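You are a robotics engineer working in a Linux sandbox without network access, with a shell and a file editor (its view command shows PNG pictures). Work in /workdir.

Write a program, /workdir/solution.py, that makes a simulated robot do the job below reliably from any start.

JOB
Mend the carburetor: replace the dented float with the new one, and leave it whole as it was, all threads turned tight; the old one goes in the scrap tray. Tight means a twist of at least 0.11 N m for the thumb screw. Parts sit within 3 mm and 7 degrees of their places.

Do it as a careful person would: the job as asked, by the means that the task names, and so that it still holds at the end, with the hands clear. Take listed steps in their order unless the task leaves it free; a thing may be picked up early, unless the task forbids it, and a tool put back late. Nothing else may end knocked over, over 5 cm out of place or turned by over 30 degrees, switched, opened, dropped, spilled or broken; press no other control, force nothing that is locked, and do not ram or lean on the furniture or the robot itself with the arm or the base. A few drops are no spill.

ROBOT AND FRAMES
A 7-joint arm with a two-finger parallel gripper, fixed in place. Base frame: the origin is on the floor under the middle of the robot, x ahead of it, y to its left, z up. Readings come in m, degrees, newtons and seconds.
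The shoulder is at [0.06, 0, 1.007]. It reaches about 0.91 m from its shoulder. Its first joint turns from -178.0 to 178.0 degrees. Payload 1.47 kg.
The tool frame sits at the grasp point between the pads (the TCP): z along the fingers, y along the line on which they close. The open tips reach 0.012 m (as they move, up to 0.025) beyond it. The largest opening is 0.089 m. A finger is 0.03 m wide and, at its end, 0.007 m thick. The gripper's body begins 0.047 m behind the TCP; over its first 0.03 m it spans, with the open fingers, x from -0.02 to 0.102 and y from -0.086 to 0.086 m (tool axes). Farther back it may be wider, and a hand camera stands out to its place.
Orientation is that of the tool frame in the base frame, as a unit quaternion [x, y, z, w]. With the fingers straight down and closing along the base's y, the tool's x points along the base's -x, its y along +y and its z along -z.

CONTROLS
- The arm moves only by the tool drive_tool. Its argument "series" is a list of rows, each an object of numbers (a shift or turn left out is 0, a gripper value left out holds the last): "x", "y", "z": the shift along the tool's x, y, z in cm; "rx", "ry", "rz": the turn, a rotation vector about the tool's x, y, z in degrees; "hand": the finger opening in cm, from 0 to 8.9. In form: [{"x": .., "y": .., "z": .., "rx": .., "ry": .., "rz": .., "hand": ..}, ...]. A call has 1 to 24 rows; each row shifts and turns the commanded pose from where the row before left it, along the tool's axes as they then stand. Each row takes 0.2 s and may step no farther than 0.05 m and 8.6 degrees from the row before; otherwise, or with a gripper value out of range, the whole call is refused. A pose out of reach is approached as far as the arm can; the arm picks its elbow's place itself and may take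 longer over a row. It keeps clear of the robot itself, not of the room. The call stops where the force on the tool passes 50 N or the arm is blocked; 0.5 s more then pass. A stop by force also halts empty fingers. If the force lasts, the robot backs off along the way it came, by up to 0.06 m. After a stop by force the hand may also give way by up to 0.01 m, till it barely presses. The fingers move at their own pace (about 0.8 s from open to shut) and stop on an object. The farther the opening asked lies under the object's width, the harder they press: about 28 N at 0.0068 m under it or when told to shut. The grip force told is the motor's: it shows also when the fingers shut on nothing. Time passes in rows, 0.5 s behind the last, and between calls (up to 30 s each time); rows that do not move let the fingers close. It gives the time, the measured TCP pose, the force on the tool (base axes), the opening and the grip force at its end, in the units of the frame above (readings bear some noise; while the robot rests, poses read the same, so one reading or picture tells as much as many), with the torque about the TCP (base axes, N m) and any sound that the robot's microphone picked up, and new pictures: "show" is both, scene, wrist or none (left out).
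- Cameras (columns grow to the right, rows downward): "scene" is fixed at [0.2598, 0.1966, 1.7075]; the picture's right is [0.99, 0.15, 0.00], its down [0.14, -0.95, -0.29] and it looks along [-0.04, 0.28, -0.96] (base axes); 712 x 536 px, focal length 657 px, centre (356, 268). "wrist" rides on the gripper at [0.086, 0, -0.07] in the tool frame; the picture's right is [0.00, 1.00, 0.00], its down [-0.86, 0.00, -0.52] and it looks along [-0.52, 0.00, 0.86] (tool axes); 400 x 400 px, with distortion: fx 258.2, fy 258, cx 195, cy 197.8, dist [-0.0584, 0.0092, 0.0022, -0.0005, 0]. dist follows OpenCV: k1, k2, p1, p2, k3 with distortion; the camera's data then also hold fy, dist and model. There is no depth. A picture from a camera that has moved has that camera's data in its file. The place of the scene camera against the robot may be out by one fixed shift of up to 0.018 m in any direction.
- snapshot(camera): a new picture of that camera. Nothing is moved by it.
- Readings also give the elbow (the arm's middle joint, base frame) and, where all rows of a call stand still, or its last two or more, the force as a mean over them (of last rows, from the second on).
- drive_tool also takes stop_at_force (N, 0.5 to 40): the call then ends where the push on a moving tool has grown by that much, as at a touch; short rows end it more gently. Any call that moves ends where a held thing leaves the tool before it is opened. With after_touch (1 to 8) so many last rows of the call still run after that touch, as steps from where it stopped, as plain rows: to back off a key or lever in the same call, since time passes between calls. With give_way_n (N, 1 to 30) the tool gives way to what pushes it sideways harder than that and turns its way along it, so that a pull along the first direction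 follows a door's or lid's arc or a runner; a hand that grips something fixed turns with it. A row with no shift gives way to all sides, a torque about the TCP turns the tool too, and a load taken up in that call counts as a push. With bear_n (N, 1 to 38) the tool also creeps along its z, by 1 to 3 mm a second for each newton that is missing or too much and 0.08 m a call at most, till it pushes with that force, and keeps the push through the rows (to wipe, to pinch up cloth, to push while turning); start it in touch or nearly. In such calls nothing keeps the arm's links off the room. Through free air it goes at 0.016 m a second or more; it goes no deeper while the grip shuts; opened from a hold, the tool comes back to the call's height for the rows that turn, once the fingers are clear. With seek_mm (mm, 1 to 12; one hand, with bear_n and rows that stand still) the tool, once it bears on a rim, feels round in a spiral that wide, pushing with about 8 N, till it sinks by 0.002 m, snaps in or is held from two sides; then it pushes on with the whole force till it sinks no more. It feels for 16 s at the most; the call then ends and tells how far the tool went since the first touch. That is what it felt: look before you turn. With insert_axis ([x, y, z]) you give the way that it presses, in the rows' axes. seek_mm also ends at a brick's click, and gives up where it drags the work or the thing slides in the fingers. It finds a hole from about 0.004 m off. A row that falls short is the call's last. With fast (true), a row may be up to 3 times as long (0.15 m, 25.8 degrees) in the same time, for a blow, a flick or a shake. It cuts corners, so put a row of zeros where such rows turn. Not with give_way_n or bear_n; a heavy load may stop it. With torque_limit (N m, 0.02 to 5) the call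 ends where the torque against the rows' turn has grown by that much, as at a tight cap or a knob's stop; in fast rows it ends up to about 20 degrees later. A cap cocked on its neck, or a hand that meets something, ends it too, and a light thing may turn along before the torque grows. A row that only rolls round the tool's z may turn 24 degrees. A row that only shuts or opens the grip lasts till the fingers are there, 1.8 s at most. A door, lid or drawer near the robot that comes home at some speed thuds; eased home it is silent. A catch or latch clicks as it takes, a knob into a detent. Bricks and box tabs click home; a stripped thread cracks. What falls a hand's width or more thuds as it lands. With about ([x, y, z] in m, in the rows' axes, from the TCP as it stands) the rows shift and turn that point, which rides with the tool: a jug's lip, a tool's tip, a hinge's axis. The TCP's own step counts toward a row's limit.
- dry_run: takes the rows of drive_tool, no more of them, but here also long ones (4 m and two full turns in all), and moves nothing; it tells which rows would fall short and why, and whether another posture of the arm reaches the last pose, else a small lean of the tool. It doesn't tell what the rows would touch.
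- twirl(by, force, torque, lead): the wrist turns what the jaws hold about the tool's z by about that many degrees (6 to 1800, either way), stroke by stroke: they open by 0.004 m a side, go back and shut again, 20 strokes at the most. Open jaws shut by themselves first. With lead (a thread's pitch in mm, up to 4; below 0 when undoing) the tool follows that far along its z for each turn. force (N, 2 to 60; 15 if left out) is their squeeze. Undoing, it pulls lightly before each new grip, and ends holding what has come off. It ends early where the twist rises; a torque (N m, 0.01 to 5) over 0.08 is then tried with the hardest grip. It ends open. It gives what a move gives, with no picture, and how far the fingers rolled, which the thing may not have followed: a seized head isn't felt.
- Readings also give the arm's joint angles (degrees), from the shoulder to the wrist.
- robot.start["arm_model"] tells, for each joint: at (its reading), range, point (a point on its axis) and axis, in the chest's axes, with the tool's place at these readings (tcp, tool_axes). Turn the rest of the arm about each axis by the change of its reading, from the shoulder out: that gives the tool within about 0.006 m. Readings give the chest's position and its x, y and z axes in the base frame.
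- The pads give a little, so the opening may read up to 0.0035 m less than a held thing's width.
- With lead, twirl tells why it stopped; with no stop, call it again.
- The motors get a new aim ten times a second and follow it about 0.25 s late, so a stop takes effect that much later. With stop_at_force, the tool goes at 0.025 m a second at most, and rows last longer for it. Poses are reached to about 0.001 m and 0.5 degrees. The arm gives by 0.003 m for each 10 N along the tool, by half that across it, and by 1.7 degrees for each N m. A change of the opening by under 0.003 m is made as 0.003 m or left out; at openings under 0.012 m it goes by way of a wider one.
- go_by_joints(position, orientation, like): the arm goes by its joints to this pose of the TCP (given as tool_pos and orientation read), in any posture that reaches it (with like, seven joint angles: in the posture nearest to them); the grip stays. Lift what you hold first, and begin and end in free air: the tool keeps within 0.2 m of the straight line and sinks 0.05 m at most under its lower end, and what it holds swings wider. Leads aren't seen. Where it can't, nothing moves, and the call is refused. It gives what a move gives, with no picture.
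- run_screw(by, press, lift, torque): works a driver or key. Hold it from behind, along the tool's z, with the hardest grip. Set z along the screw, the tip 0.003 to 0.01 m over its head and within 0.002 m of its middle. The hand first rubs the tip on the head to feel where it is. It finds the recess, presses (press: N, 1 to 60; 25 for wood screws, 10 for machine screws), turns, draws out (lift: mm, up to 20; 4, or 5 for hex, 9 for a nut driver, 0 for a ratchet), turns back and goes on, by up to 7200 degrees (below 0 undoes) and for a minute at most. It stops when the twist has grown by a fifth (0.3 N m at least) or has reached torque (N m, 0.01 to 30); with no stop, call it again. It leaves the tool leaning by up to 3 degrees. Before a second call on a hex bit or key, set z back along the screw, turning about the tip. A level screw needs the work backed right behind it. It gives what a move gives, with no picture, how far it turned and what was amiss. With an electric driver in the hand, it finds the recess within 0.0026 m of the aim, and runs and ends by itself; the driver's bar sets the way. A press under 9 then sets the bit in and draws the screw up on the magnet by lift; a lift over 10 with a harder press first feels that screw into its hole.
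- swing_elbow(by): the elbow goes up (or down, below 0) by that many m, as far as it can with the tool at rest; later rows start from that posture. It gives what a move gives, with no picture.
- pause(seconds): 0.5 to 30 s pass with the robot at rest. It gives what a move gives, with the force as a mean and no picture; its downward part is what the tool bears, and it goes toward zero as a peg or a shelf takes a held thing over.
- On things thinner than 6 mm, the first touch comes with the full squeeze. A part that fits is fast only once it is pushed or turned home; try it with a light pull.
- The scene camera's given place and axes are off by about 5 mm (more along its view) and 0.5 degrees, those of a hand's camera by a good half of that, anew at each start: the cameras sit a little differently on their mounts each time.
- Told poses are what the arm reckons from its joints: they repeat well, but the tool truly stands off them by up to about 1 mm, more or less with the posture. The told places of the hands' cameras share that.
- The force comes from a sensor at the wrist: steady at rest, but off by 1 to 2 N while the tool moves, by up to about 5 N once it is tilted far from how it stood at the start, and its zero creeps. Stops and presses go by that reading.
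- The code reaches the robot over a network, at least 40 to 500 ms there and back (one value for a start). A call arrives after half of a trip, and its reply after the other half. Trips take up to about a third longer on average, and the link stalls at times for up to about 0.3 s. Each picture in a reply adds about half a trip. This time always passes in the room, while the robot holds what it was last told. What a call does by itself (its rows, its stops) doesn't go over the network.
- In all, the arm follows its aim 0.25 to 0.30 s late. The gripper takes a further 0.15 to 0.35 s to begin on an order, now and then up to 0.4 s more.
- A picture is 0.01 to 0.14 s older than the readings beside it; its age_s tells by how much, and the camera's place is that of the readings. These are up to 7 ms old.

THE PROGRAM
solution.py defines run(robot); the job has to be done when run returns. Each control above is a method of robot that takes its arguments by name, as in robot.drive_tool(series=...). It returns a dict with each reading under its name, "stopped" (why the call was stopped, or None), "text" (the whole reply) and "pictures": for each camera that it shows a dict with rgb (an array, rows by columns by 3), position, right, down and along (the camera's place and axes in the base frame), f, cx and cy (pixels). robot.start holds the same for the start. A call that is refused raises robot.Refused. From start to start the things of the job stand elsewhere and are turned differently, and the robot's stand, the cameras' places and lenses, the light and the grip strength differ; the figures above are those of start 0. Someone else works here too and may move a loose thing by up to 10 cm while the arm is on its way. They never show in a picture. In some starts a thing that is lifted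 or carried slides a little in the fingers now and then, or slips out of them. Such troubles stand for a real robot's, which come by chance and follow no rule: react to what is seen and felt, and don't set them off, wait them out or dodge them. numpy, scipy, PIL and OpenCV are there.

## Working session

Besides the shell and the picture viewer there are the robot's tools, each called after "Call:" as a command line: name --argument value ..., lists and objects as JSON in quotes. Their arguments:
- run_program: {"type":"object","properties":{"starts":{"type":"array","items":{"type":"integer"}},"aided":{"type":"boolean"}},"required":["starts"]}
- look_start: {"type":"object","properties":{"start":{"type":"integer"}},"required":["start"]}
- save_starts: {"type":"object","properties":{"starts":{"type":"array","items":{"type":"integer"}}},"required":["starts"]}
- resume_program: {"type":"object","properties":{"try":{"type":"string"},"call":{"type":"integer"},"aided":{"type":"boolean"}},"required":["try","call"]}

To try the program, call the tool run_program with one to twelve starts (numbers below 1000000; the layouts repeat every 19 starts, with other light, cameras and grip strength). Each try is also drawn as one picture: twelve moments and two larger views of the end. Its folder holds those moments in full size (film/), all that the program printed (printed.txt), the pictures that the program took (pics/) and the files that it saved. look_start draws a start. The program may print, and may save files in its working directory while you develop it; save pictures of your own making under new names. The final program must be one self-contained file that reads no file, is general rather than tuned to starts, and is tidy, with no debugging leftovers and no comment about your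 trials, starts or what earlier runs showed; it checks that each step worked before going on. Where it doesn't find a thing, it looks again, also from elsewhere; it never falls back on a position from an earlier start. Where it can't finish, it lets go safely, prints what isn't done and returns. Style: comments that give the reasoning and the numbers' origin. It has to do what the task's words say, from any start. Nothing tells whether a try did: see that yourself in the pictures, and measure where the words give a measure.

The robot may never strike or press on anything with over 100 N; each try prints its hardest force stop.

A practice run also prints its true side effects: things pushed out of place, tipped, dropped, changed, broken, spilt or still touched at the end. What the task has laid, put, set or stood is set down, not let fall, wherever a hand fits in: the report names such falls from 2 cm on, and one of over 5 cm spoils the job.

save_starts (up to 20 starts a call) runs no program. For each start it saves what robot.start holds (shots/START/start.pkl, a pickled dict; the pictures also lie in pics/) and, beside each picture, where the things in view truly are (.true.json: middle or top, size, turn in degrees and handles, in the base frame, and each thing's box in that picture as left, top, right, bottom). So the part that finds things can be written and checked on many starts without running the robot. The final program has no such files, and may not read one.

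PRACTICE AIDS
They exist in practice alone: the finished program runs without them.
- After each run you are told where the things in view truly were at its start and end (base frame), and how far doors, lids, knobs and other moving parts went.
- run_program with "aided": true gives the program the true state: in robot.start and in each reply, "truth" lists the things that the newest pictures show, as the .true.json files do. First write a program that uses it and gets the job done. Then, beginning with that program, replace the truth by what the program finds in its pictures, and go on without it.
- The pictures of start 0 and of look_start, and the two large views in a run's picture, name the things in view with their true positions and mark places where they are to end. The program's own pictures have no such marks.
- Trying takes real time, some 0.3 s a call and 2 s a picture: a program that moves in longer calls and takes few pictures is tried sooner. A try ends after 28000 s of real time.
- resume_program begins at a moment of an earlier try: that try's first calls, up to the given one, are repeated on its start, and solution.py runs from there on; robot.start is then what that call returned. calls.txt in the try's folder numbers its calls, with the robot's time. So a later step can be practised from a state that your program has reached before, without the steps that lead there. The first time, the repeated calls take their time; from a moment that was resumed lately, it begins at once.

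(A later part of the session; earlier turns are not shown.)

View /workdir/v/m.png

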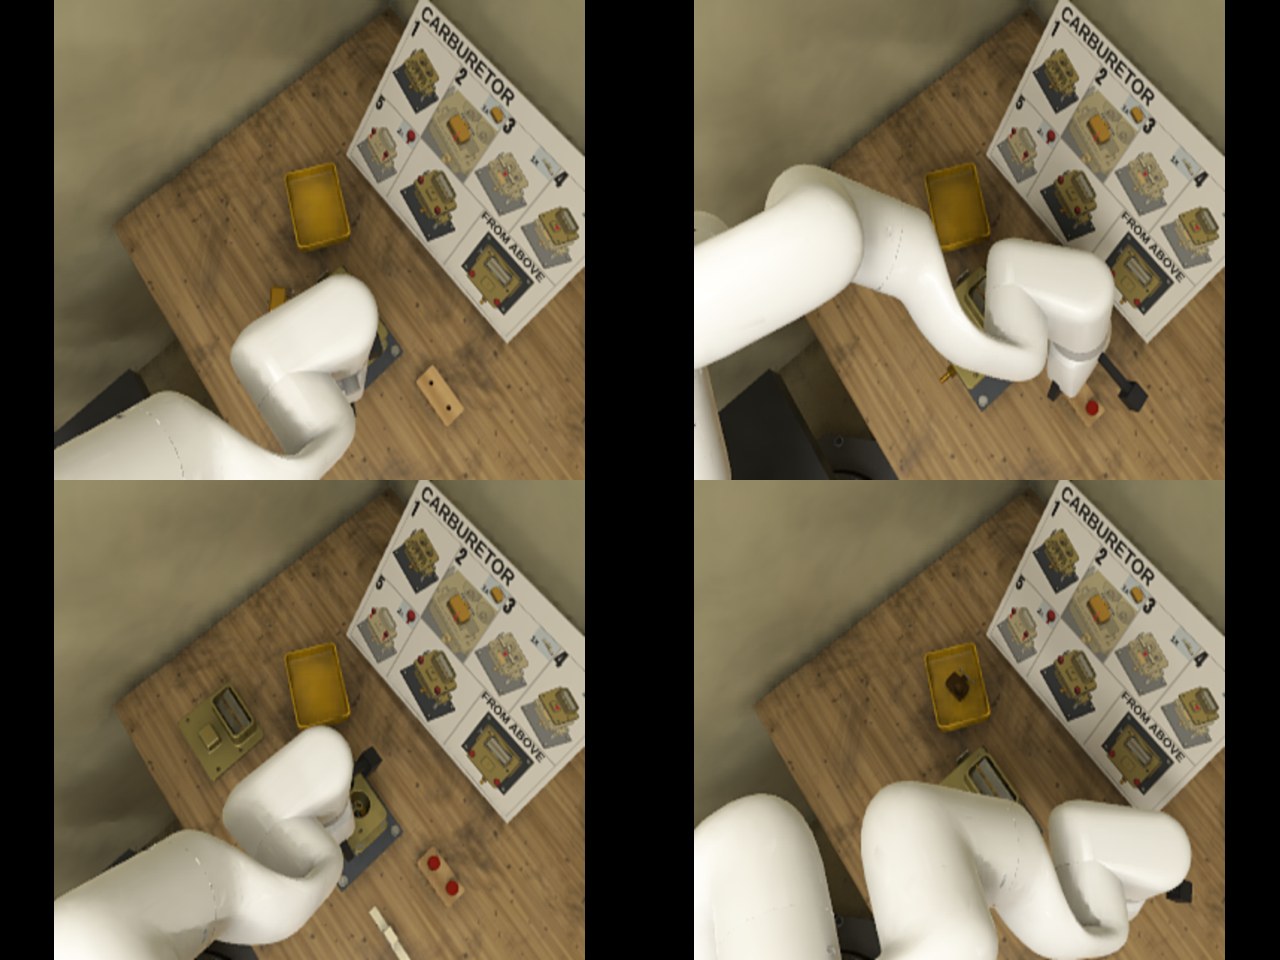

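```bash
cd /workdir && wc -l src/*.py && cat src/00_head.py src/10_geometry.py src/20_parts.py
```

```text
    7 src/00_head.py
  110 src/10_geometry.py
  172 src/20_parts.py
  329 src/30_vision.py
  152 src/40_arm.py
  177 src/50_room.py
  261 src/60_finding.py
  458 src/70_handling.py
   74 src/80_job.py
 1740 total
"""Replaces the dented float of a carburetor with a new one.

The hand camera is calibrated on the carburetor itself, and every part is placed by fitting its shape to the edges in
pictures. One routine, Handler.bring, moves each part: it finds it, picks a grip for which the hand has room at both
ends, sets it down by touch, and looks whether it is in place. After any mishap (a part moved, slid or dropped) it
starts over from wherever the part then is.
"""
import itertools
from collections import namedtuple
from contextlib import suppress
from dataclasses import dataclass
from functools import cached_property, lru_cache

import cv2
import numpy as np
from scipy.optimize import least_squares
from scipy.spatial import ConvexHull
from scipy.spatial.transform import Rotation

MM = 0.001
UP = np.array([0.0, 0.0, 1.0])


class Trouble(Exception):
    """A step did not work; the caller looks again and tries anew."""


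class Cramped(Trouble):
    """In its present grip the part cannot be put where it should go."""


class OutOfReach(Trouble):
    """The arm cannot take the hand where it should go."""


class Lost(Trouble):
    """A thing was not found anywhere."""


# --------------------------------------------------------------------------
# Poses (4 x 4 matrices, metres and degrees)
# --------------------------------------------------------------------------

def pose(x=0.0, y=0.0, z=0.0, yaw=0.0, pitch=0.0, roll=0.0):
    return frame(Rotation.from_euler("ZYX", [yaw, pitch, roll], degrees=True).as_matrix(), [x, y, z])


def frame(axes, origin):
    T = np.eye(4)
    T[:3, :3], T[:3, 3] = axes, origin
    return T


def inverse(T):
    return frame(T[:3, :3].T, -T[:3, :3].T @ T[:3, 3])


def place(T, points):
    return np.asarray(points, float) @ T[:3, :3].T + T[:3, 3]


def shifted(T, by):
    return frame(T[:3, :3], T[:3, 3] + by)


def at_height(T, z):
    return shifted(T, (z - T[2, 3]) * UP)


def at_height_all(points, z):
    return np.c_[points[:, :2], np.full(len(points), z)]


def turn_matrix(rotation_vector):
    return Rotation.from_rotvec(rotation_vector).as_matrix()


def turn_vector(axes):
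    return Rotation.from_matrix(axes).as_rotvec()


def wrap(angle):
    return (angle + 180.0) % 360.0 - 180.0


def bearing(v):
    return np.degrees(np.arctan2(v[1], v[0]))


def lean(T):
    """Angle between a part's z and the vertical."""
    return np.degrees(np.arccos(np.clip(T[2, 2], -1.0, 1.0)))


def apart(A, B):
    """Distance and angle between two poses."""
    return np.linalg.norm(A[:3, 3] - B[:3, 3]), np.degrees(np.linalg.norm(turn_vector(A[:3, :3].T @ B[:3, :3])))


def between(A, B, share):
    return frame(A[:3, :3] @ turn_matrix(share * turn_vector(A[:3, :3].T @ B[:3, :3])),
                 A[:3, 3] + share * (B[:3, 3] - A[:3, 3]))


def turned_up(direction):
    """The smallest turn that makes a direction point up."""
    axis = np.cross(direction, UP)
    angle = np.arctan2(np.linalg.norm(axis), np.dot(direction, UP))
    axis = axis / np.linalg.norm(axis) if np.linalg.norm(axis) > 1e-9 else np.array([1.0, 0.0, 0.0])
    return frame(turn_matrix(axis * angle), np.zeros(3))


def hand_down(position, side, tilt=0.0):
    """Fingers down, the camera towards the bearing `side`. A tilt of 31 degrees makes it look straight down."""
    return pose(*position, yaw=side, roll=180.0) @ pose(pitch=tilt)


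# --------------------------------------------------------------------------
# Shapes. Sizes are in mm, measured on the parts in rectified pictures and by touch.
# --------------------------------------------------------------------------

def outline(half_x, half_y, radius, z, x=0.0, y=0.0, steps=6):
    """Corners of a rounded rectangle (or a circle), anticlockwise."""
    corners = []
    for k, (sx, sy) in enumerate([(1, 1), (-1, 1), (-1, -1), (1, -1)]):
        a = np.radians(90 * k + np.linspace(1, 89, steps))
        corners.append(np.c_[x + sx * (half_x - radius) + radius * np.cos(a),
                             y + sy * (half_y - radius) + radius * np.sin(a), np.full(steps, z)])
    return np.vstack(corners) * MM


def circle(radius, z, x=0.0, y=0.0):
    return outline(radius, radius, radius, z, x, y)


def prism(half_x, half_y, radius, z0, z1, x=0.0, y=0.0, bevel=0.0):
    """An upright prism with rounded corners; `bevel` rounds its upper and lower edges."""
    rings = []
    for a in np.radians([0, 30, 60, 90] if bevel else [0]):
        inset, drop = bevel * (1 - np.cos(a)), bevel * (1 - np.sin(a))
        rings += [outline(half_x - inset, half_y - inset, radius - inset, z, x, y) for z in (z0 + drop, z1 - drop)]
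    return np.vstack(rings)


def cylinder(radius, z0, z1, x=0.0, y=0.0):
    return prism(radius, radius, radius, z0, z1, x, y)


def box(x0, x1, y0, y1, z0, z1):
    return np.array(list(itertools.product((x0, x1), (y0, y1), (z0, z1)))) * MM


class Solid:
    """A convex body. `cue` names the colour measure that is high inside its silhouette; without one it only hides."""

    def __init__(self, points, cue=None):
        self.points, self.cue = points, cue
        self.faces = np.unique(ConvexHull(points).equations.round(6), axis=0)

    def hides(self, eye, points, slack):
        """Which sight lines from the eye to the points run through the body, grown by `slack`."""
        normals, offsets = self.faces[:, :3], self.faces[:, 3] - slack
        start, rate = normals @ eye + offsets, (points - eye) @ normals.T
        share = -start / np.where(np.abs(rate) < 1e-9, 1e-9, rate)
        enter = np.where(rate < 0, share, 0.0).max(axis=1)
        leave = np.where(rate >= 0, share, 1.0).min(axis=1)
        return enter < np.minimum(leave, 1.0)

    def distance(self, points):
        """Distance to the farthest face plane: negative inside, never more than the true distance outside."""
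        return (points @ self.faces[:, :3].T + self.faces[:, 3]).max(axis=1)


@dataclass(eq=False)
class Shape:
    name: str
    solids: list
    rims: list = ()         # level closed curves, each with the cue that is high inside it
    cue: str = None         # the colour by which it is searched for
    ups: list = (UP,)       # its own directions that can point up when it lies still, the handiest first
    pinches: list = ()      # places between two parallel faces: middle (mm), closing line, width (mm), dislike
    turns: int = 1          # it looks the same this many times in a turn about its z

    @cached_property
    def points(self):
        return np.vstack([solid.points for solid in self.solids])

    @cached_property
    def inner(self):
        """Points well inside its two main bodies, where its colour is sampled."""
        return np.vstack([share * solid.points + (1 - share) * solid.points.mean(axis=0)
                          for solid in self.solids[:2] for share in (0.4, 0.8)])

    def bottom(self, T):
        return place(T, self.points)[:, 2].min()

    def stood(self, T, level):
        """The pose T, raised or lowered until the shape touches that level."""
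        return shifted(T, (level - self.bottom(T)) * UP)

    def settled(self, T):
        """How it would lie when let go in the pose T: the index in `ups`, the pose, and how far it has to tip."""
        tips = [(lean(S @ inverse(turned_up(up))), k, S) for k, up in enumerate(self.ups) for S in self.alike(T)]
        tip, k, S = min(tips, key=lambda option: option[0])
        return k, frame(turned_up(S[:3, :3] @ self.ups[k])[:3, :3] @ S[:3, :3], T[:3, 3]), tip

    def alike(self, T):
        return [T @ pose(yaw=360.0 * k / self.turns) for k in range(self.turns)]


X, Y, Z = np.eye(3)

# The carburetor's frame: origin in the middle of the body's top face, x along the two screws, y towards the barrels.
BENCH_Z = -115 * MM
SCREW_HOLES = [(50, -40), (-50, -40)]
DOWELS = [(50, 10), (-50, 48)]
BOWL_RIM = np.array([(40, 0, 0), (-40, 0, 0), (-40, -16, 0), (-47.5, -16, 0), (-47.5, -32, 0), (-40, -32, 0),
                     (-40, -51.7, 0), (40, -51.7, 0), (40, -32, 0), (47.5, -32, 0), (47.5, -16, 0), (40, -16, 0)]) * MM

BODY = Shape("carburetor body",
             [Solid(prism(59.2, 59.2, 9, -12, -0.2), "any")] + [Solid(cylinder(3, 0, 6, *d)) for d in DOWELS],
             [(BOWL_RIM, "dark")] + [(circle(18, 0, x, 31), "dark") for x in (-20, 20)]
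             + [(circle(2.8, 0, *h), "dark") for h in SCREW_HOLES], cue="olive")

# The air horn is the bowl's lid: a plate with a throat, by which it is carried, and a dome.
HORN = Shape("air horn",
             [Solid(prism(60, 60, 8, 0, 6.3, bevel=2), "any"), Solid(prism(42, 24, 9.6, 6, 36.7, 0, 31), "any"),
              Solid(prism(19, 14, 5, 6, 21, 0, -24))],
             [(outline(38, 20, 7, 36.7, 0, 31), "any")] + [(circle(3.5, 6, *h), "dark") for h in SCREW_HOLES + DOWELS],
             cue="olive", pinches=[((0, 31, 24.5), Y, 48, 0)])

# A screw's origin is the middle of its knurled head, so that it is the same in a grip whichever way it points.
SCREW = Shape("thumb screw",
              [Solid(cylinder(9.8, -6, 6), "red"), Solid(cylinder(6.5, -12, -6), "red"),
               Solid(cylinder(2.4, -26, -12), "red")],
              cue="red", ups=(X, -Z), turns=24,
              pinches=[((0, 0, 0), Y, 20, 0), ((0, 0, -3), Y, 20, 15), ((0, 0, -10), Z, 32.5, 40)])
# Heights of the head's middle: tight and standing on its thread's start (over the body), parked (over the bench).
SCREW_TIGHT_Z, SCREW_START_Z, SCREW_PARKED_Z = 18 * MM, 24.5 * MM, 30 * MM
SCREW_PITCH = 1 * MM
# Half as much again as the 0.11 N m that the job asks for, as a margin for the torque sensor's noise.
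TIGHT = 0.17

# The baffle is a bar with a knob; its origin is the middle of the knob.
BAFFLE = Shape("baffle",
               [Solid(box(-46.4, 46.4, -7, 7, -12, -8), "any"), Solid(box(-10.9, 10.9, -7, 7, -8, 8), "any")],
               [(outline(46.4, 7, 0.2, -8), "pale"), (outline(10.9, 7, 0.2, 8), "pale")],
               cue="pale", ups=(Z, Y, -Z), pinches=[((0, 0, 1), X, 22, 0), ((0, 0, -2), Y, 14, 0)], turns=2)
BAFFLE_HOME = pose(0, -24 * MM, 6.6 * MM)


def float_shape(name, cue, edges):
    """A float's origin is the middle of its body; its hinge pin lies towards +y, above the middle."""
    return Shape(name, [Solid(prism(20.8, 13.8, 5, -10.3, 10.3, bevel=3.6), edges),
                        Solid(box(-7, 7, 14, 24.3, 2, 3.4), edges),
                        Solid(cylinder(1.3, -18.3, 18.3, 2.7, 25.6)[:, ::-1], "pale")],
                 cue=cue, ups=(Z, Y, -Z, X, -X),
                 pinches=[((0, 3, 0), X, 42, 0), ((0, 0, 0), Z, 20.5, 0), ((0, 6.5, 0), Y, 40.7, 60)])


NEW_FLOAT = float_shape("new float", "brass", "brass")
OLD_FLOAT = float_shape("dented float", "brown", "any")
FLOAT_HOME = pose(0, -33.6 * MM, -19.2 * MM)

# The block for the screws and the tray have their origins on the bench.
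BLOCK_HOLES = [(22, 0), (-22, 0)]
BLOCK = Shape("screw block", [Solid(prism(40, 20, 4, 0, 17.8))],
              [(outline(40, 20, 4, 18), "light")] + [(circle(3.2, 18, *h), "dark") for h in BLOCK_HOLES],
              cue="pine", turns=2)
TRAY_FLOOR = 4 * MM
TRAY = Shape("scrap tray", [Solid(np.vstack([outline(62, 47, 8, 0), outline(64.5, 49.5, 10, 28)]), "yellow")],
             cue="yellow", turns=2)


def fingertip_reach(opening):
    """How far the tips stand beyond the TCP: the fingers swing on an arc (touched on a bench)."""
    return np.interp(opening, np.array([0, 15, 28, 40, 55, 70, 89]) * MM,
                     np.array([24.3, 25.2, 25.0, 24.2, 22.2, 18.6, 12.3]) * MM)


def hand_boxes(opening):
    """The hand in the tool frame: tips, fingers and links of both sides, then palm, wrist and camera."""
    tip, gap = fingertip_reach(opening) / MM, opening / MM / 2
    side = [box(-15, 15, gap, gap + 7, tip - 8, tip), box(-15, 15, gap, gap + 14, tip - 36, tip - 8),
            box(-17, 17, gap, gap + 30, tip - 50, tip - 36), box(-19, 19, gap, gap + 42, -95, tip - 50)]
    return side + [b * [1, -1, 1] for b in side] + [
        box(-22, 22, -55, 55, -80, -47), box(-42, 42, -55, 55, -260, -80), box(42, 104, -24, 24, -125, -47)]
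```

```bash
cd /workdir && cat src/30_vision.py
```

```text
# --------------------------------------------------------------------------
# Pictures
# --------------------------------------------------------------------------

def tint(r, g, b):
    """How far a colour's hue lies from the bench's; its grain stays under 0.1."""
    return np.hypot(2 * np.log((r + 0.1) / (g + 0.1)), np.log((g + 0.1) / (b + 0.1)))


def brownness(r, g, b):
    """Dark and a little redder than the bench, but neither as red as a screw nor as yellow as the bowl's shadows."""
    red, yellow = np.log((r + 0.03) / (g + 0.03)), np.log((g + 0.03) / (b + 0.03))
    return np.prod(np.clip([1.6 * (1 - g), 0.6 + 8 * red, 3 - 8 * red, 2.2 - 3.2 * yellow], 0, 1), axis=0)


# Colour measures on channels divided by the bench's colour, which cancels lamp and colour cast. Each is scaled
# so that it steps by about 1 from the bench to the material that it stands for.
CUES = {
    "red": lambda r, g, b: 2.3 * (r - g) / (r + g + 0.3),
    "yellow": lambda r, g, b: 2.5 * (g - b) / (g + b + 0.3),
    # Polished brass is yellow, but white where it mirrors the lamp.
    "brass": lambda r, g, b: np.clip(2.6 * np.maximum(g - b, -0.1) / (g + b + 0.3) + 2.0 * np.maximum(g - 1.7, 0), 0, 1),
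    "brown": brownness,
    "pale": lambda r, g, b: np.clip(6.0 * (b - r) / (b + r + 0.5), -0.2, 1.2),
    "olive": lambda r, g, b: 18.0 * (g - r) / (r + g + 0.3),
    "dark": lambda r, g, b: -2.0 * np.sqrt(g),
    "light": lambda r, g, b: 3.0 * g,
    # The block is of a lighter wood than the bench; the lightness of other colours must not count.
    "pine": lambda r, g, b: 3.0 * np.minimum(g, 1 + 1 / (1 + (7 * tint(r, g, b)) ** 4) * (g - 1)),
}


def camera_pose(picture):
    u, _, vt = np.linalg.svd(np.column_stack([picture["right"], picture["down"], picture["along"]]))
    return frame(u @ vt, picture["position"])


def bench_colour(pictures):
    """The bench is the commonest warm colour: brighter than the shadows, with red > green > blue."""
    rgb = np.vstack([cv2.blur(p["rgb"], (5, 5))[::4, ::4].reshape(-1, 3) for p in pictures]).astype(float) + 1
    chroma = np.log(rgb[:, :2] / rgb[:, 1:])
    warm = (chroma[:, 0] > 0.12) & (chroma[:, 0] < 0.5) & (chroma[:, 1] > 0.2) & (chroma[:, 1] < 0.8)
    warm &= rgb[:, 1] > 30
    return np.median(rgb[warm] if warm.sum() > 100 else rgb, axis=0)


class View:
    """A picture with its camera's pose and, for the hand's camera, the tool's pose and the fingers that hide things."""

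    def __init__(self, picture, wood, camera, tool=None, opening=0.0):
        self.rgb, self.wood, self.camera, self.tool, self.opening = picture["rgb"], wood, camera, tool, opening
        self.focal = np.array([picture["f"], picture.get("fy", picture["f"])])
        self.centre = np.array([picture["cx"], picture["cy"]])
        self.distortion = np.array(picture.get("dist", np.zeros(5)), float)
        self.eye = camera[:3, 3]
        self.cues = {}

    @cached_property
    def channels(self):
        return cv2.GaussianBlur(self.rgb.astype(np.float32), (0, 0), 0.7) / self.wood.astype(np.float32)

    @cached_property
    def fingers(self):
        if self.tool is None:
            return []
        return [Solid(place(self.tool, b)) for b in hand_boxes(self.opening)[:8]]

    def cue(self, name):
        if name not in self.cues:
            r, g, b = cv2.split(self.channels)
            self.cues[name] = (np.dstack([2.5 * np.sqrt(g), 0.7 * CUES["olive"](r, g, b), CUES["yellow"](r, g, b)])
                               if name == "any" else CUES[name](r, g, b))
        return self.cues[name]

    def project(self, points):
        local = (points - self.eye) @ self.camera[:3, :3]
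        depth = np.maximum(local[..., 2], 0.005)
        x, y = np.clip(local[..., 0] / depth, -1.5, 1.5), np.clip(local[..., 1] / depth, -1.5, 1.5)
        k1, k2, p1, p2, k3 = self.distortion
        r2 = x * x + y * y
        gain = 1 + r2 * (k1 + r2 * (k2 + r2 * k3))
        return np.stack([x * gain + 2 * p1 * x * y + p2 * (r2 + 2 * x * x),
                         y * gain + p1 * (r2 + 2 * y * y) + 2 * p2 * x * y], -1) * self.focal + self.centre

    def local_rays(self, pixels):
        matrix = np.array([[self.focal[0], 0, self.centre[0]], [0, self.focal[1], self.centre[1]], [0, 0, 1]])
        flat = cv2.undistortPoints(np.asarray(pixels, float).reshape(-1, 1, 2), matrix, self.distortion)
        return np.c_[flat.reshape(-1, 2), np.ones(len(flat))]

    def on_level(self, pixels, z):
        rays = self.local_rays(pixels) @ self.camera[:3, :3].T
        return self.eye + rays * ((z - self.eye[2]) / np.minimum(rays[:, 2], -1e-3))[:, None]

    def shows(self, points, blockers=()):
        """Which points lie in the picture, clear of its border, of the fingers and of other things."""
        height, width = self.rgb.shape[:2]
        uv = self.project(points)
        # The palm covers the lowest twentieth of the hand camera's picture.
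        low = height - 4 if self.tool is None else 0.93 * height
        good = (uv[:, 0] > 3) & (uv[:, 0] < width - 4) & (uv[:, 1] > 3) & (uv[:, 1] < low)
        for solid in itertools.chain(self.fingers, blockers):
            good &= ~solid.hides(self.eye, points, 1.0 * MM)
        return good

    def read(self, image, uv):
        uv = uv.astype(np.float32)
        return cv2.remap(image, uv[..., 0], uv[..., 1], cv2.INTER_LINEAR, borderMode=cv2.BORDER_REPLICATE)

    def blobs(self, cue, level=0.5):
        """Middle pixel and pixel count of each patch of a cue."""
        mask = cv2.morphologyEx((cv2.GaussianBlur(self.cue(cue), (0, 0), 1.0) > level).astype(np.uint8),
                                cv2.MORPH_OPEN, np.ones((3, 3)))
        _, _, stats, middles = cv2.connectedComponentsWithStats(mask)
        return list(zip(middles[1:], stats[1:, cv2.CC_STAT_AREA]))

    def colours(self, shape, T, blockers=()):
        """How much of a shape's colour shows at the visible ones of some points well inside it."""
        inner = place(T, shape.inner)
        amounts = self.read(self.cue(shape.cue), self.project(inner)[None])[0]
        return np.clip(amounts, 0, 1)[self.shows(inner, blockers)]

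    def pixel_size(self, point):
        return max((point - self.eye) @ self.camera[:3, 2], 0.01) / self.focal[0]


# --------------------------------------------------------------------------
# Fitting a shape to the edges in pictures
# --------------------------------------------------------------------------

# `support` is the share of the shape's visible edges that the pictures confirm, `seen` the share that is visible,
# `colour` how much of the shape's colour shows inside them.
Fit = namedtuple("Fit", "pose support seen colour")

# How far a fit may move a pose: along three axes (m), then about them (rad).
LYING = np.array([0.02, 0.02, 1e-5, 1e-4, 1e-4, 0.5])
LEVEL = np.array([0.02, 0.02, 0.01, 1e-4, 1e-4, 0.5])
LOOSE = np.array([0.02, 0.02, 0.01, 0.3, 0.3, 0.5])
# Between flat pads a part slides down and turns about the closing line (tool axes). One picture can hardly tell a
# shift along the tool's x from one along its z, so x is held to what was measured before the fingers closed.
PINCHED = np.array([0.0003, 0.0005, 0.005, 0.003, 0.1, 0.003])


def along_curve(points, pixels):
    """Points every 3 pixels along a closed curve, with the unit normals on its right side in the picture."""
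    step = np.roll(pixels, -1, axis=0) - pixels
    length = np.linalg.norm(step, axis=1) + 1e-9
    end = np.cumsum(length)
    count = int(np.clip(end[-1] / 3, 12, 160))
    at = (np.arange(count) + 0.5) * end[-1] / count
    k = np.searchsorted(end, at)
    share = 1 - (end[k] - at) / length[k]
    samples = points[k] + share[:, None] * (np.roll(points, -1, axis=0)[k] - points[k])
    area = np.sum(pixels[:, 0] * step[:, 1] - pixels[:, 1] * step[:, 0])
    return samples, np.sign(area) * np.c_[step[k, 1], -step[k, 0]] / length[k, None]


def visible_edges(shape, T, view, blockers):
    """For each cue, the visible edge points and their outward normals; also the count before the fingers hid any."""
    curves, eye = [], place(inverse(T), view.eye)
    for solid in shape.solids:
        if solid.cue:
            points = place(T, solid.points)
            pixels = view.project(points)
            hull = cv2.convexHull(pixels.astype(np.float32), returnPoints=False).ravel()
            if len(hull) > 2:
                curves.append((*along_curve(points[hull], pixels[hull]), solid.cue, solid))
    for rim, cue in shape.rims:
        if eye[2] > rim[0, 2]:
            curves.append((*along_curve(place(T, rim), view.project(place(T, rim))), cue, None))
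    edges, total = [], 0
    for points, normals, cue, owner in curves:
        local, keep = place(inverse(T), points), np.ones(len(points), bool)
        for solid in shape.solids:
            if owner is None:
                keep &= ~solid.hides(eye, local, -0.5 * MM)
            elif solid is not owner:
                # Against a body of the same colour a silhouette shows no edge, so the sight line is prolonged.
                behind = solid.cue == cue or solid.cue is None
                keep &= ~solid.hides(eye, eye + 2 * (local - eye) if behind else local, 0.3 * MM)
        total += keep.sum()
        keep &= view.shows(points, blockers)
        if keep.any():
            edges.append((points[keep], normals[keep], cue))
    return edges, total


def find_edges(view, cue, pixels, normals, reach):
    """Offset along each normal to the best edge nearby, and whether it is strong enough to count."""
    steps = np.arange(-reach - 1, reach + 1.01, 0.5)
    profile = view.read(view.cue(cue), pixels[:, None] + steps[None, :, None] * normals[:, None])
    fall = profile[:, :-4] - profile[:, 4:]
    fall = np.linalg.norm(fall, axis=2) if cue == "any" else fall
    steps = steps[2:-2]
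    peak = (fall[:, 1:-1] >= fall[:, :-2]) & (fall[:, 1:-1] >= fall[:, 2:])
    # Past a clear step more contrast says little, so nearness decides among strong edges.
    merit = peak * np.sqrt(np.clip(fall[:, 1:-1], 0, 1)) * np.exp(-0.5 * (steps[1:-1] / reach) ** 2)
    k, rows = merit.argmax(axis=1) + 1, np.arange(len(pixels))
    before, top, after = fall[rows, k - 1], fall[rows, k], fall[rows, k + 1]
    fine = 0.25 * (after - before) / np.maximum(2 * top - before - after, 1e-6)
    return steps[k] + np.clip(fine, -0.25, 0.25), (top > 0.15) & peak[rows, k - 1]


def colour_seen(shape, T, views, blockers=()):
    amounts = np.concatenate([view.colours(shape, T, blockers) for view in views])
    return amounts.sum() / max(len(amounts), 1)


def fit(shape, T, views, freedom=LYING, axes=np.eye(3), reaches=(8, 6, 4, 3, 2.5), blockers=()):
    """Moves the pose T until the shape's edges lie on the pictures' edges, seeking ever fewer pixels away."""
    moved = np.zeros(6)
    for reach in (*reaches, None):
        rows, offsets, strong, total = [], [], [], 0
        for view in views:
            edges, count = visible_edges(shape, T, view, blockers)
            total += count
            for points, normals, cue in edges:
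                pixels = view.project(points)
                offset, good = find_edges(view, cue, pixels, normals, reach or 2.5)
                slope = np.stack([((view.project(points + 1e-5 * a) - pixels) * normals).sum(axis=1) / 1e-5
                                  for a in np.eye(3)], axis=1)
                rows.append(np.c_[slope @ axes, np.cross(points - T[:3, 3], slope) @ axes])
                offsets.append(offset)
                strong.append(good)
        if not rows:
            return Fit(T, 0.0, 0.0, 0.0)
        rows, offsets, strong = np.vstack(rows), np.concatenate(offsets), np.concatenate(strong)
        if reach is None:
            met = strong & (np.abs(offsets) < 1.2)
            return Fit(T, met.mean(), len(met) / total, colour_seen(shape, T, views, blockers))
        # Robust least squares, in units of the freedom, which also pulls gently back to the first guess.
        rows, step = rows * freedom, np.zeros(6)
        for scale in reach * np.array([1.0, 0.5, 0.3, 0.2]):
            weight = strong / (1 + ((offsets - rows @ step) / scale) ** 2)
            step = np.linalg.solve((rows.T * weight) @ rows + 2 * np.eye(6), rows.T @ (weight * offsets) - 2 * moved)
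        moved += step
        step *= freedom
        T = frame(turn_matrix(axes @ step[3:]) @ T[:3, :3], T[:3, 3] + axes @ step[:3])


def candidates(shape, view, level, up, count=3):
    """Rough poses of a shape lying on a level with its direction `up` upwards, where its outline matches its colour."""
    rest = shape.stood(turned_up(up), level)
    points = place(rest, shape.points)
    height = points[:, 2].max() if shape.rims else points[:, 2].mean()
    if view.eye[2] < height + 0.03:
        return []
    # The picture is redrawn as a map of that height, 400 cells wide and as fine as the picture in its middle.
    middle = view.on_level([view.centre], height)[0]
    cell = max(view.pixel_size(middle), np.ptp(points, axis=0).max() / 60)
    steps = (np.arange(400) - 199.5) * cell
    ground = middle + np.dstack([*np.meshgrid(steps, steps), np.zeros((400, 400))])
    uv = view.project(ground)
    chart = view.read(view.cue(shape.cue), uv)
    inside = np.kron(view.shows(ground[4::8, 4::8].reshape(-1, 3)).reshape(50, 50), np.ones((8, 8)))

    half = int(np.hypot(*points[:, :2].T).max() / cell) + 6
    turns = shape.turns if abs(up[2]) > 0.9 else 1
    yaws = np.arange(0, 360 / turns, 15)
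    matches = []
    for yaw in yaws:
        stamp = np.zeros((2 * half + 1,) * 2, np.float32)
        for solid in shape.solids:
            corners = place(pose(yaw=yaw) @ rest, solid.points)[:, :2] / cell + half
            cv2.fillConvexPoly(stamp, cv2.convexHull(np.round(corners).astype(np.int32)), 1.0)
        around = cv2.dilate(stamp, np.ones((9, 9))) - stamp
        # Inside against each side of the surroundings alone, so that the corner of a larger thing does not match.
        across = place(pose(yaw=-yaw), np.dstack([*np.meshgrid(*[np.arange(-half, half + 1)] * 2), 0 * stamp]))
        sides = [around * (sign * across[..., axis] > 0) for axis in (0, 1) for sign in (1, -1)]
        mean = [cv2.filter2D(chart, -1, (k / k.sum()).astype(np.float32)) for k in [stamp] + sides]
        matches.append(mean[0] - 0.5 * (np.max(mean[1:], axis=0) + np.mean(mean[1:], axis=0)))
    matches = np.array(matches) * inside
    best, found = matches.max(axis=0), []
    for _ in range(count):
        row, column = np.unravel_index(best.argmax(), best.shape)
        if best[row, column] < 0.2:
            break
        cv2.circle(best, (int(column), int(row)), half, 0.0, -1)
        # The outline alone hardly tells how a small thing is turned, so other turns are offered too.
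        yaw = yaws[matches[:, row, column].argmax()]
        found += [pose(*ground[row, column, :2], yaw=yaw + more) @ rest
                  for more in (range(0, 360, 30) if turns == 1 else [0])]
    return found


def calibrate(views):
    """The correction to the hand camera's told pose that makes matching spots in the views meet in space."""
    sift = cv2.SIFT_create(contrastThreshold=0.01)
    spots = []
    for view in views:
        grey = cv2.cvtColor(view.rgb, cv2.COLOR_RGB2GRAY)
        # The fingers travel with the camera; they fill the picture's lower corners.
        mask = np.full(grey.shape, 255, np.uint8)
        height, width = grey.shape
        mask[int(0.55 * height):, :int(0.3 * width)] = mask[int(0.55 * height):, int(0.7 * width):] = 0
        keys, words = sift.detectAndCompute(grey, mask)
        if len(keys) > 10:
            # SIFT doubles the picture first and so tells places a quarter pixel too far right and down.
            spots.append((view, view.local_rays(np.array([k.pt for k in keys]) - 0.25), words))
    pairs = [(a.camera, b.camera, rays_a[best.queryIdx], rays_b[best.trainIdx])
             for (a, rays_a, words_a), (b, rays_b, words_b) in itertools.combinations(spots, 2)
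             if np.linalg.norm(a.eye - b.eye) > 0.02
             for best, second in cv2.BFMatcher().knnMatch(words_a, words_b, k=2)
             if best.distance < 0.75 * second.distance]
    if len(pairs) < 100:
        raise Trouble("the pictures are too plain to calibrate the hand camera")

    def meet(correction, cameras_a, cameras_b, rays_a, rays_b):
        """Miss between the two sight lines in pixels, the shorter and longer one's length, their angle's cosine."""
        lines = []
        for cameras, rays in ((cameras_a, rays_a), (cameras_b, rays_b)):
            way = np.einsum("nij,nj->ni", cameras[:, :3, :3], rays @ turn_matrix(correction[3:]).T)
            lines += [cameras[:, :3, 3] + cameras[:, :3, :3] @ correction[:3],
                      way / np.linalg.norm(way, axis=1)[:, None]]
        p, a, q, b = lines
        cos, on_a, on_b = (a * b).sum(axis=1), ((q - p) * a).sum(axis=1), ((q - p) * b).sum(axis=1)
        sin2 = np.maximum(1 - cos ** 2, 1e-9)
        s, t = (on_a - cos * on_b) / sin2, (cos * on_a - on_b) / sin2
        miss = ((q - p) * np.cross(a, b)).sum(axis=1) / np.sqrt(sin2) / np.hypot(s, t) * views[0].focal[0]
        return miss, np.minimum(s, t), np.maximum(s, t), cos

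    columns = [np.array(c) for c in zip(*pairs)]
    correction = np.zeros(6)
    miss, near, far, cos = meet(correction, *columns)
    # A camera that is off by under 1 cm misses by under 15 pixels; near-parallel lines tell nothing.
    columns = [c[(np.abs(miss) < 15) & (near > 0.05) & (far < 0.6) & (cos < 0.995)] for c in columns]
    for scale in (2.0, 0.7, 0.4):
        correction = least_squares(lambda c: meet(c, *columns)[0], correction, loss="cauchy", f_scale=scale,
                                   x_scale=0.001).x
    return frame(turn_matrix(correction[3:]), correction[:3])
```

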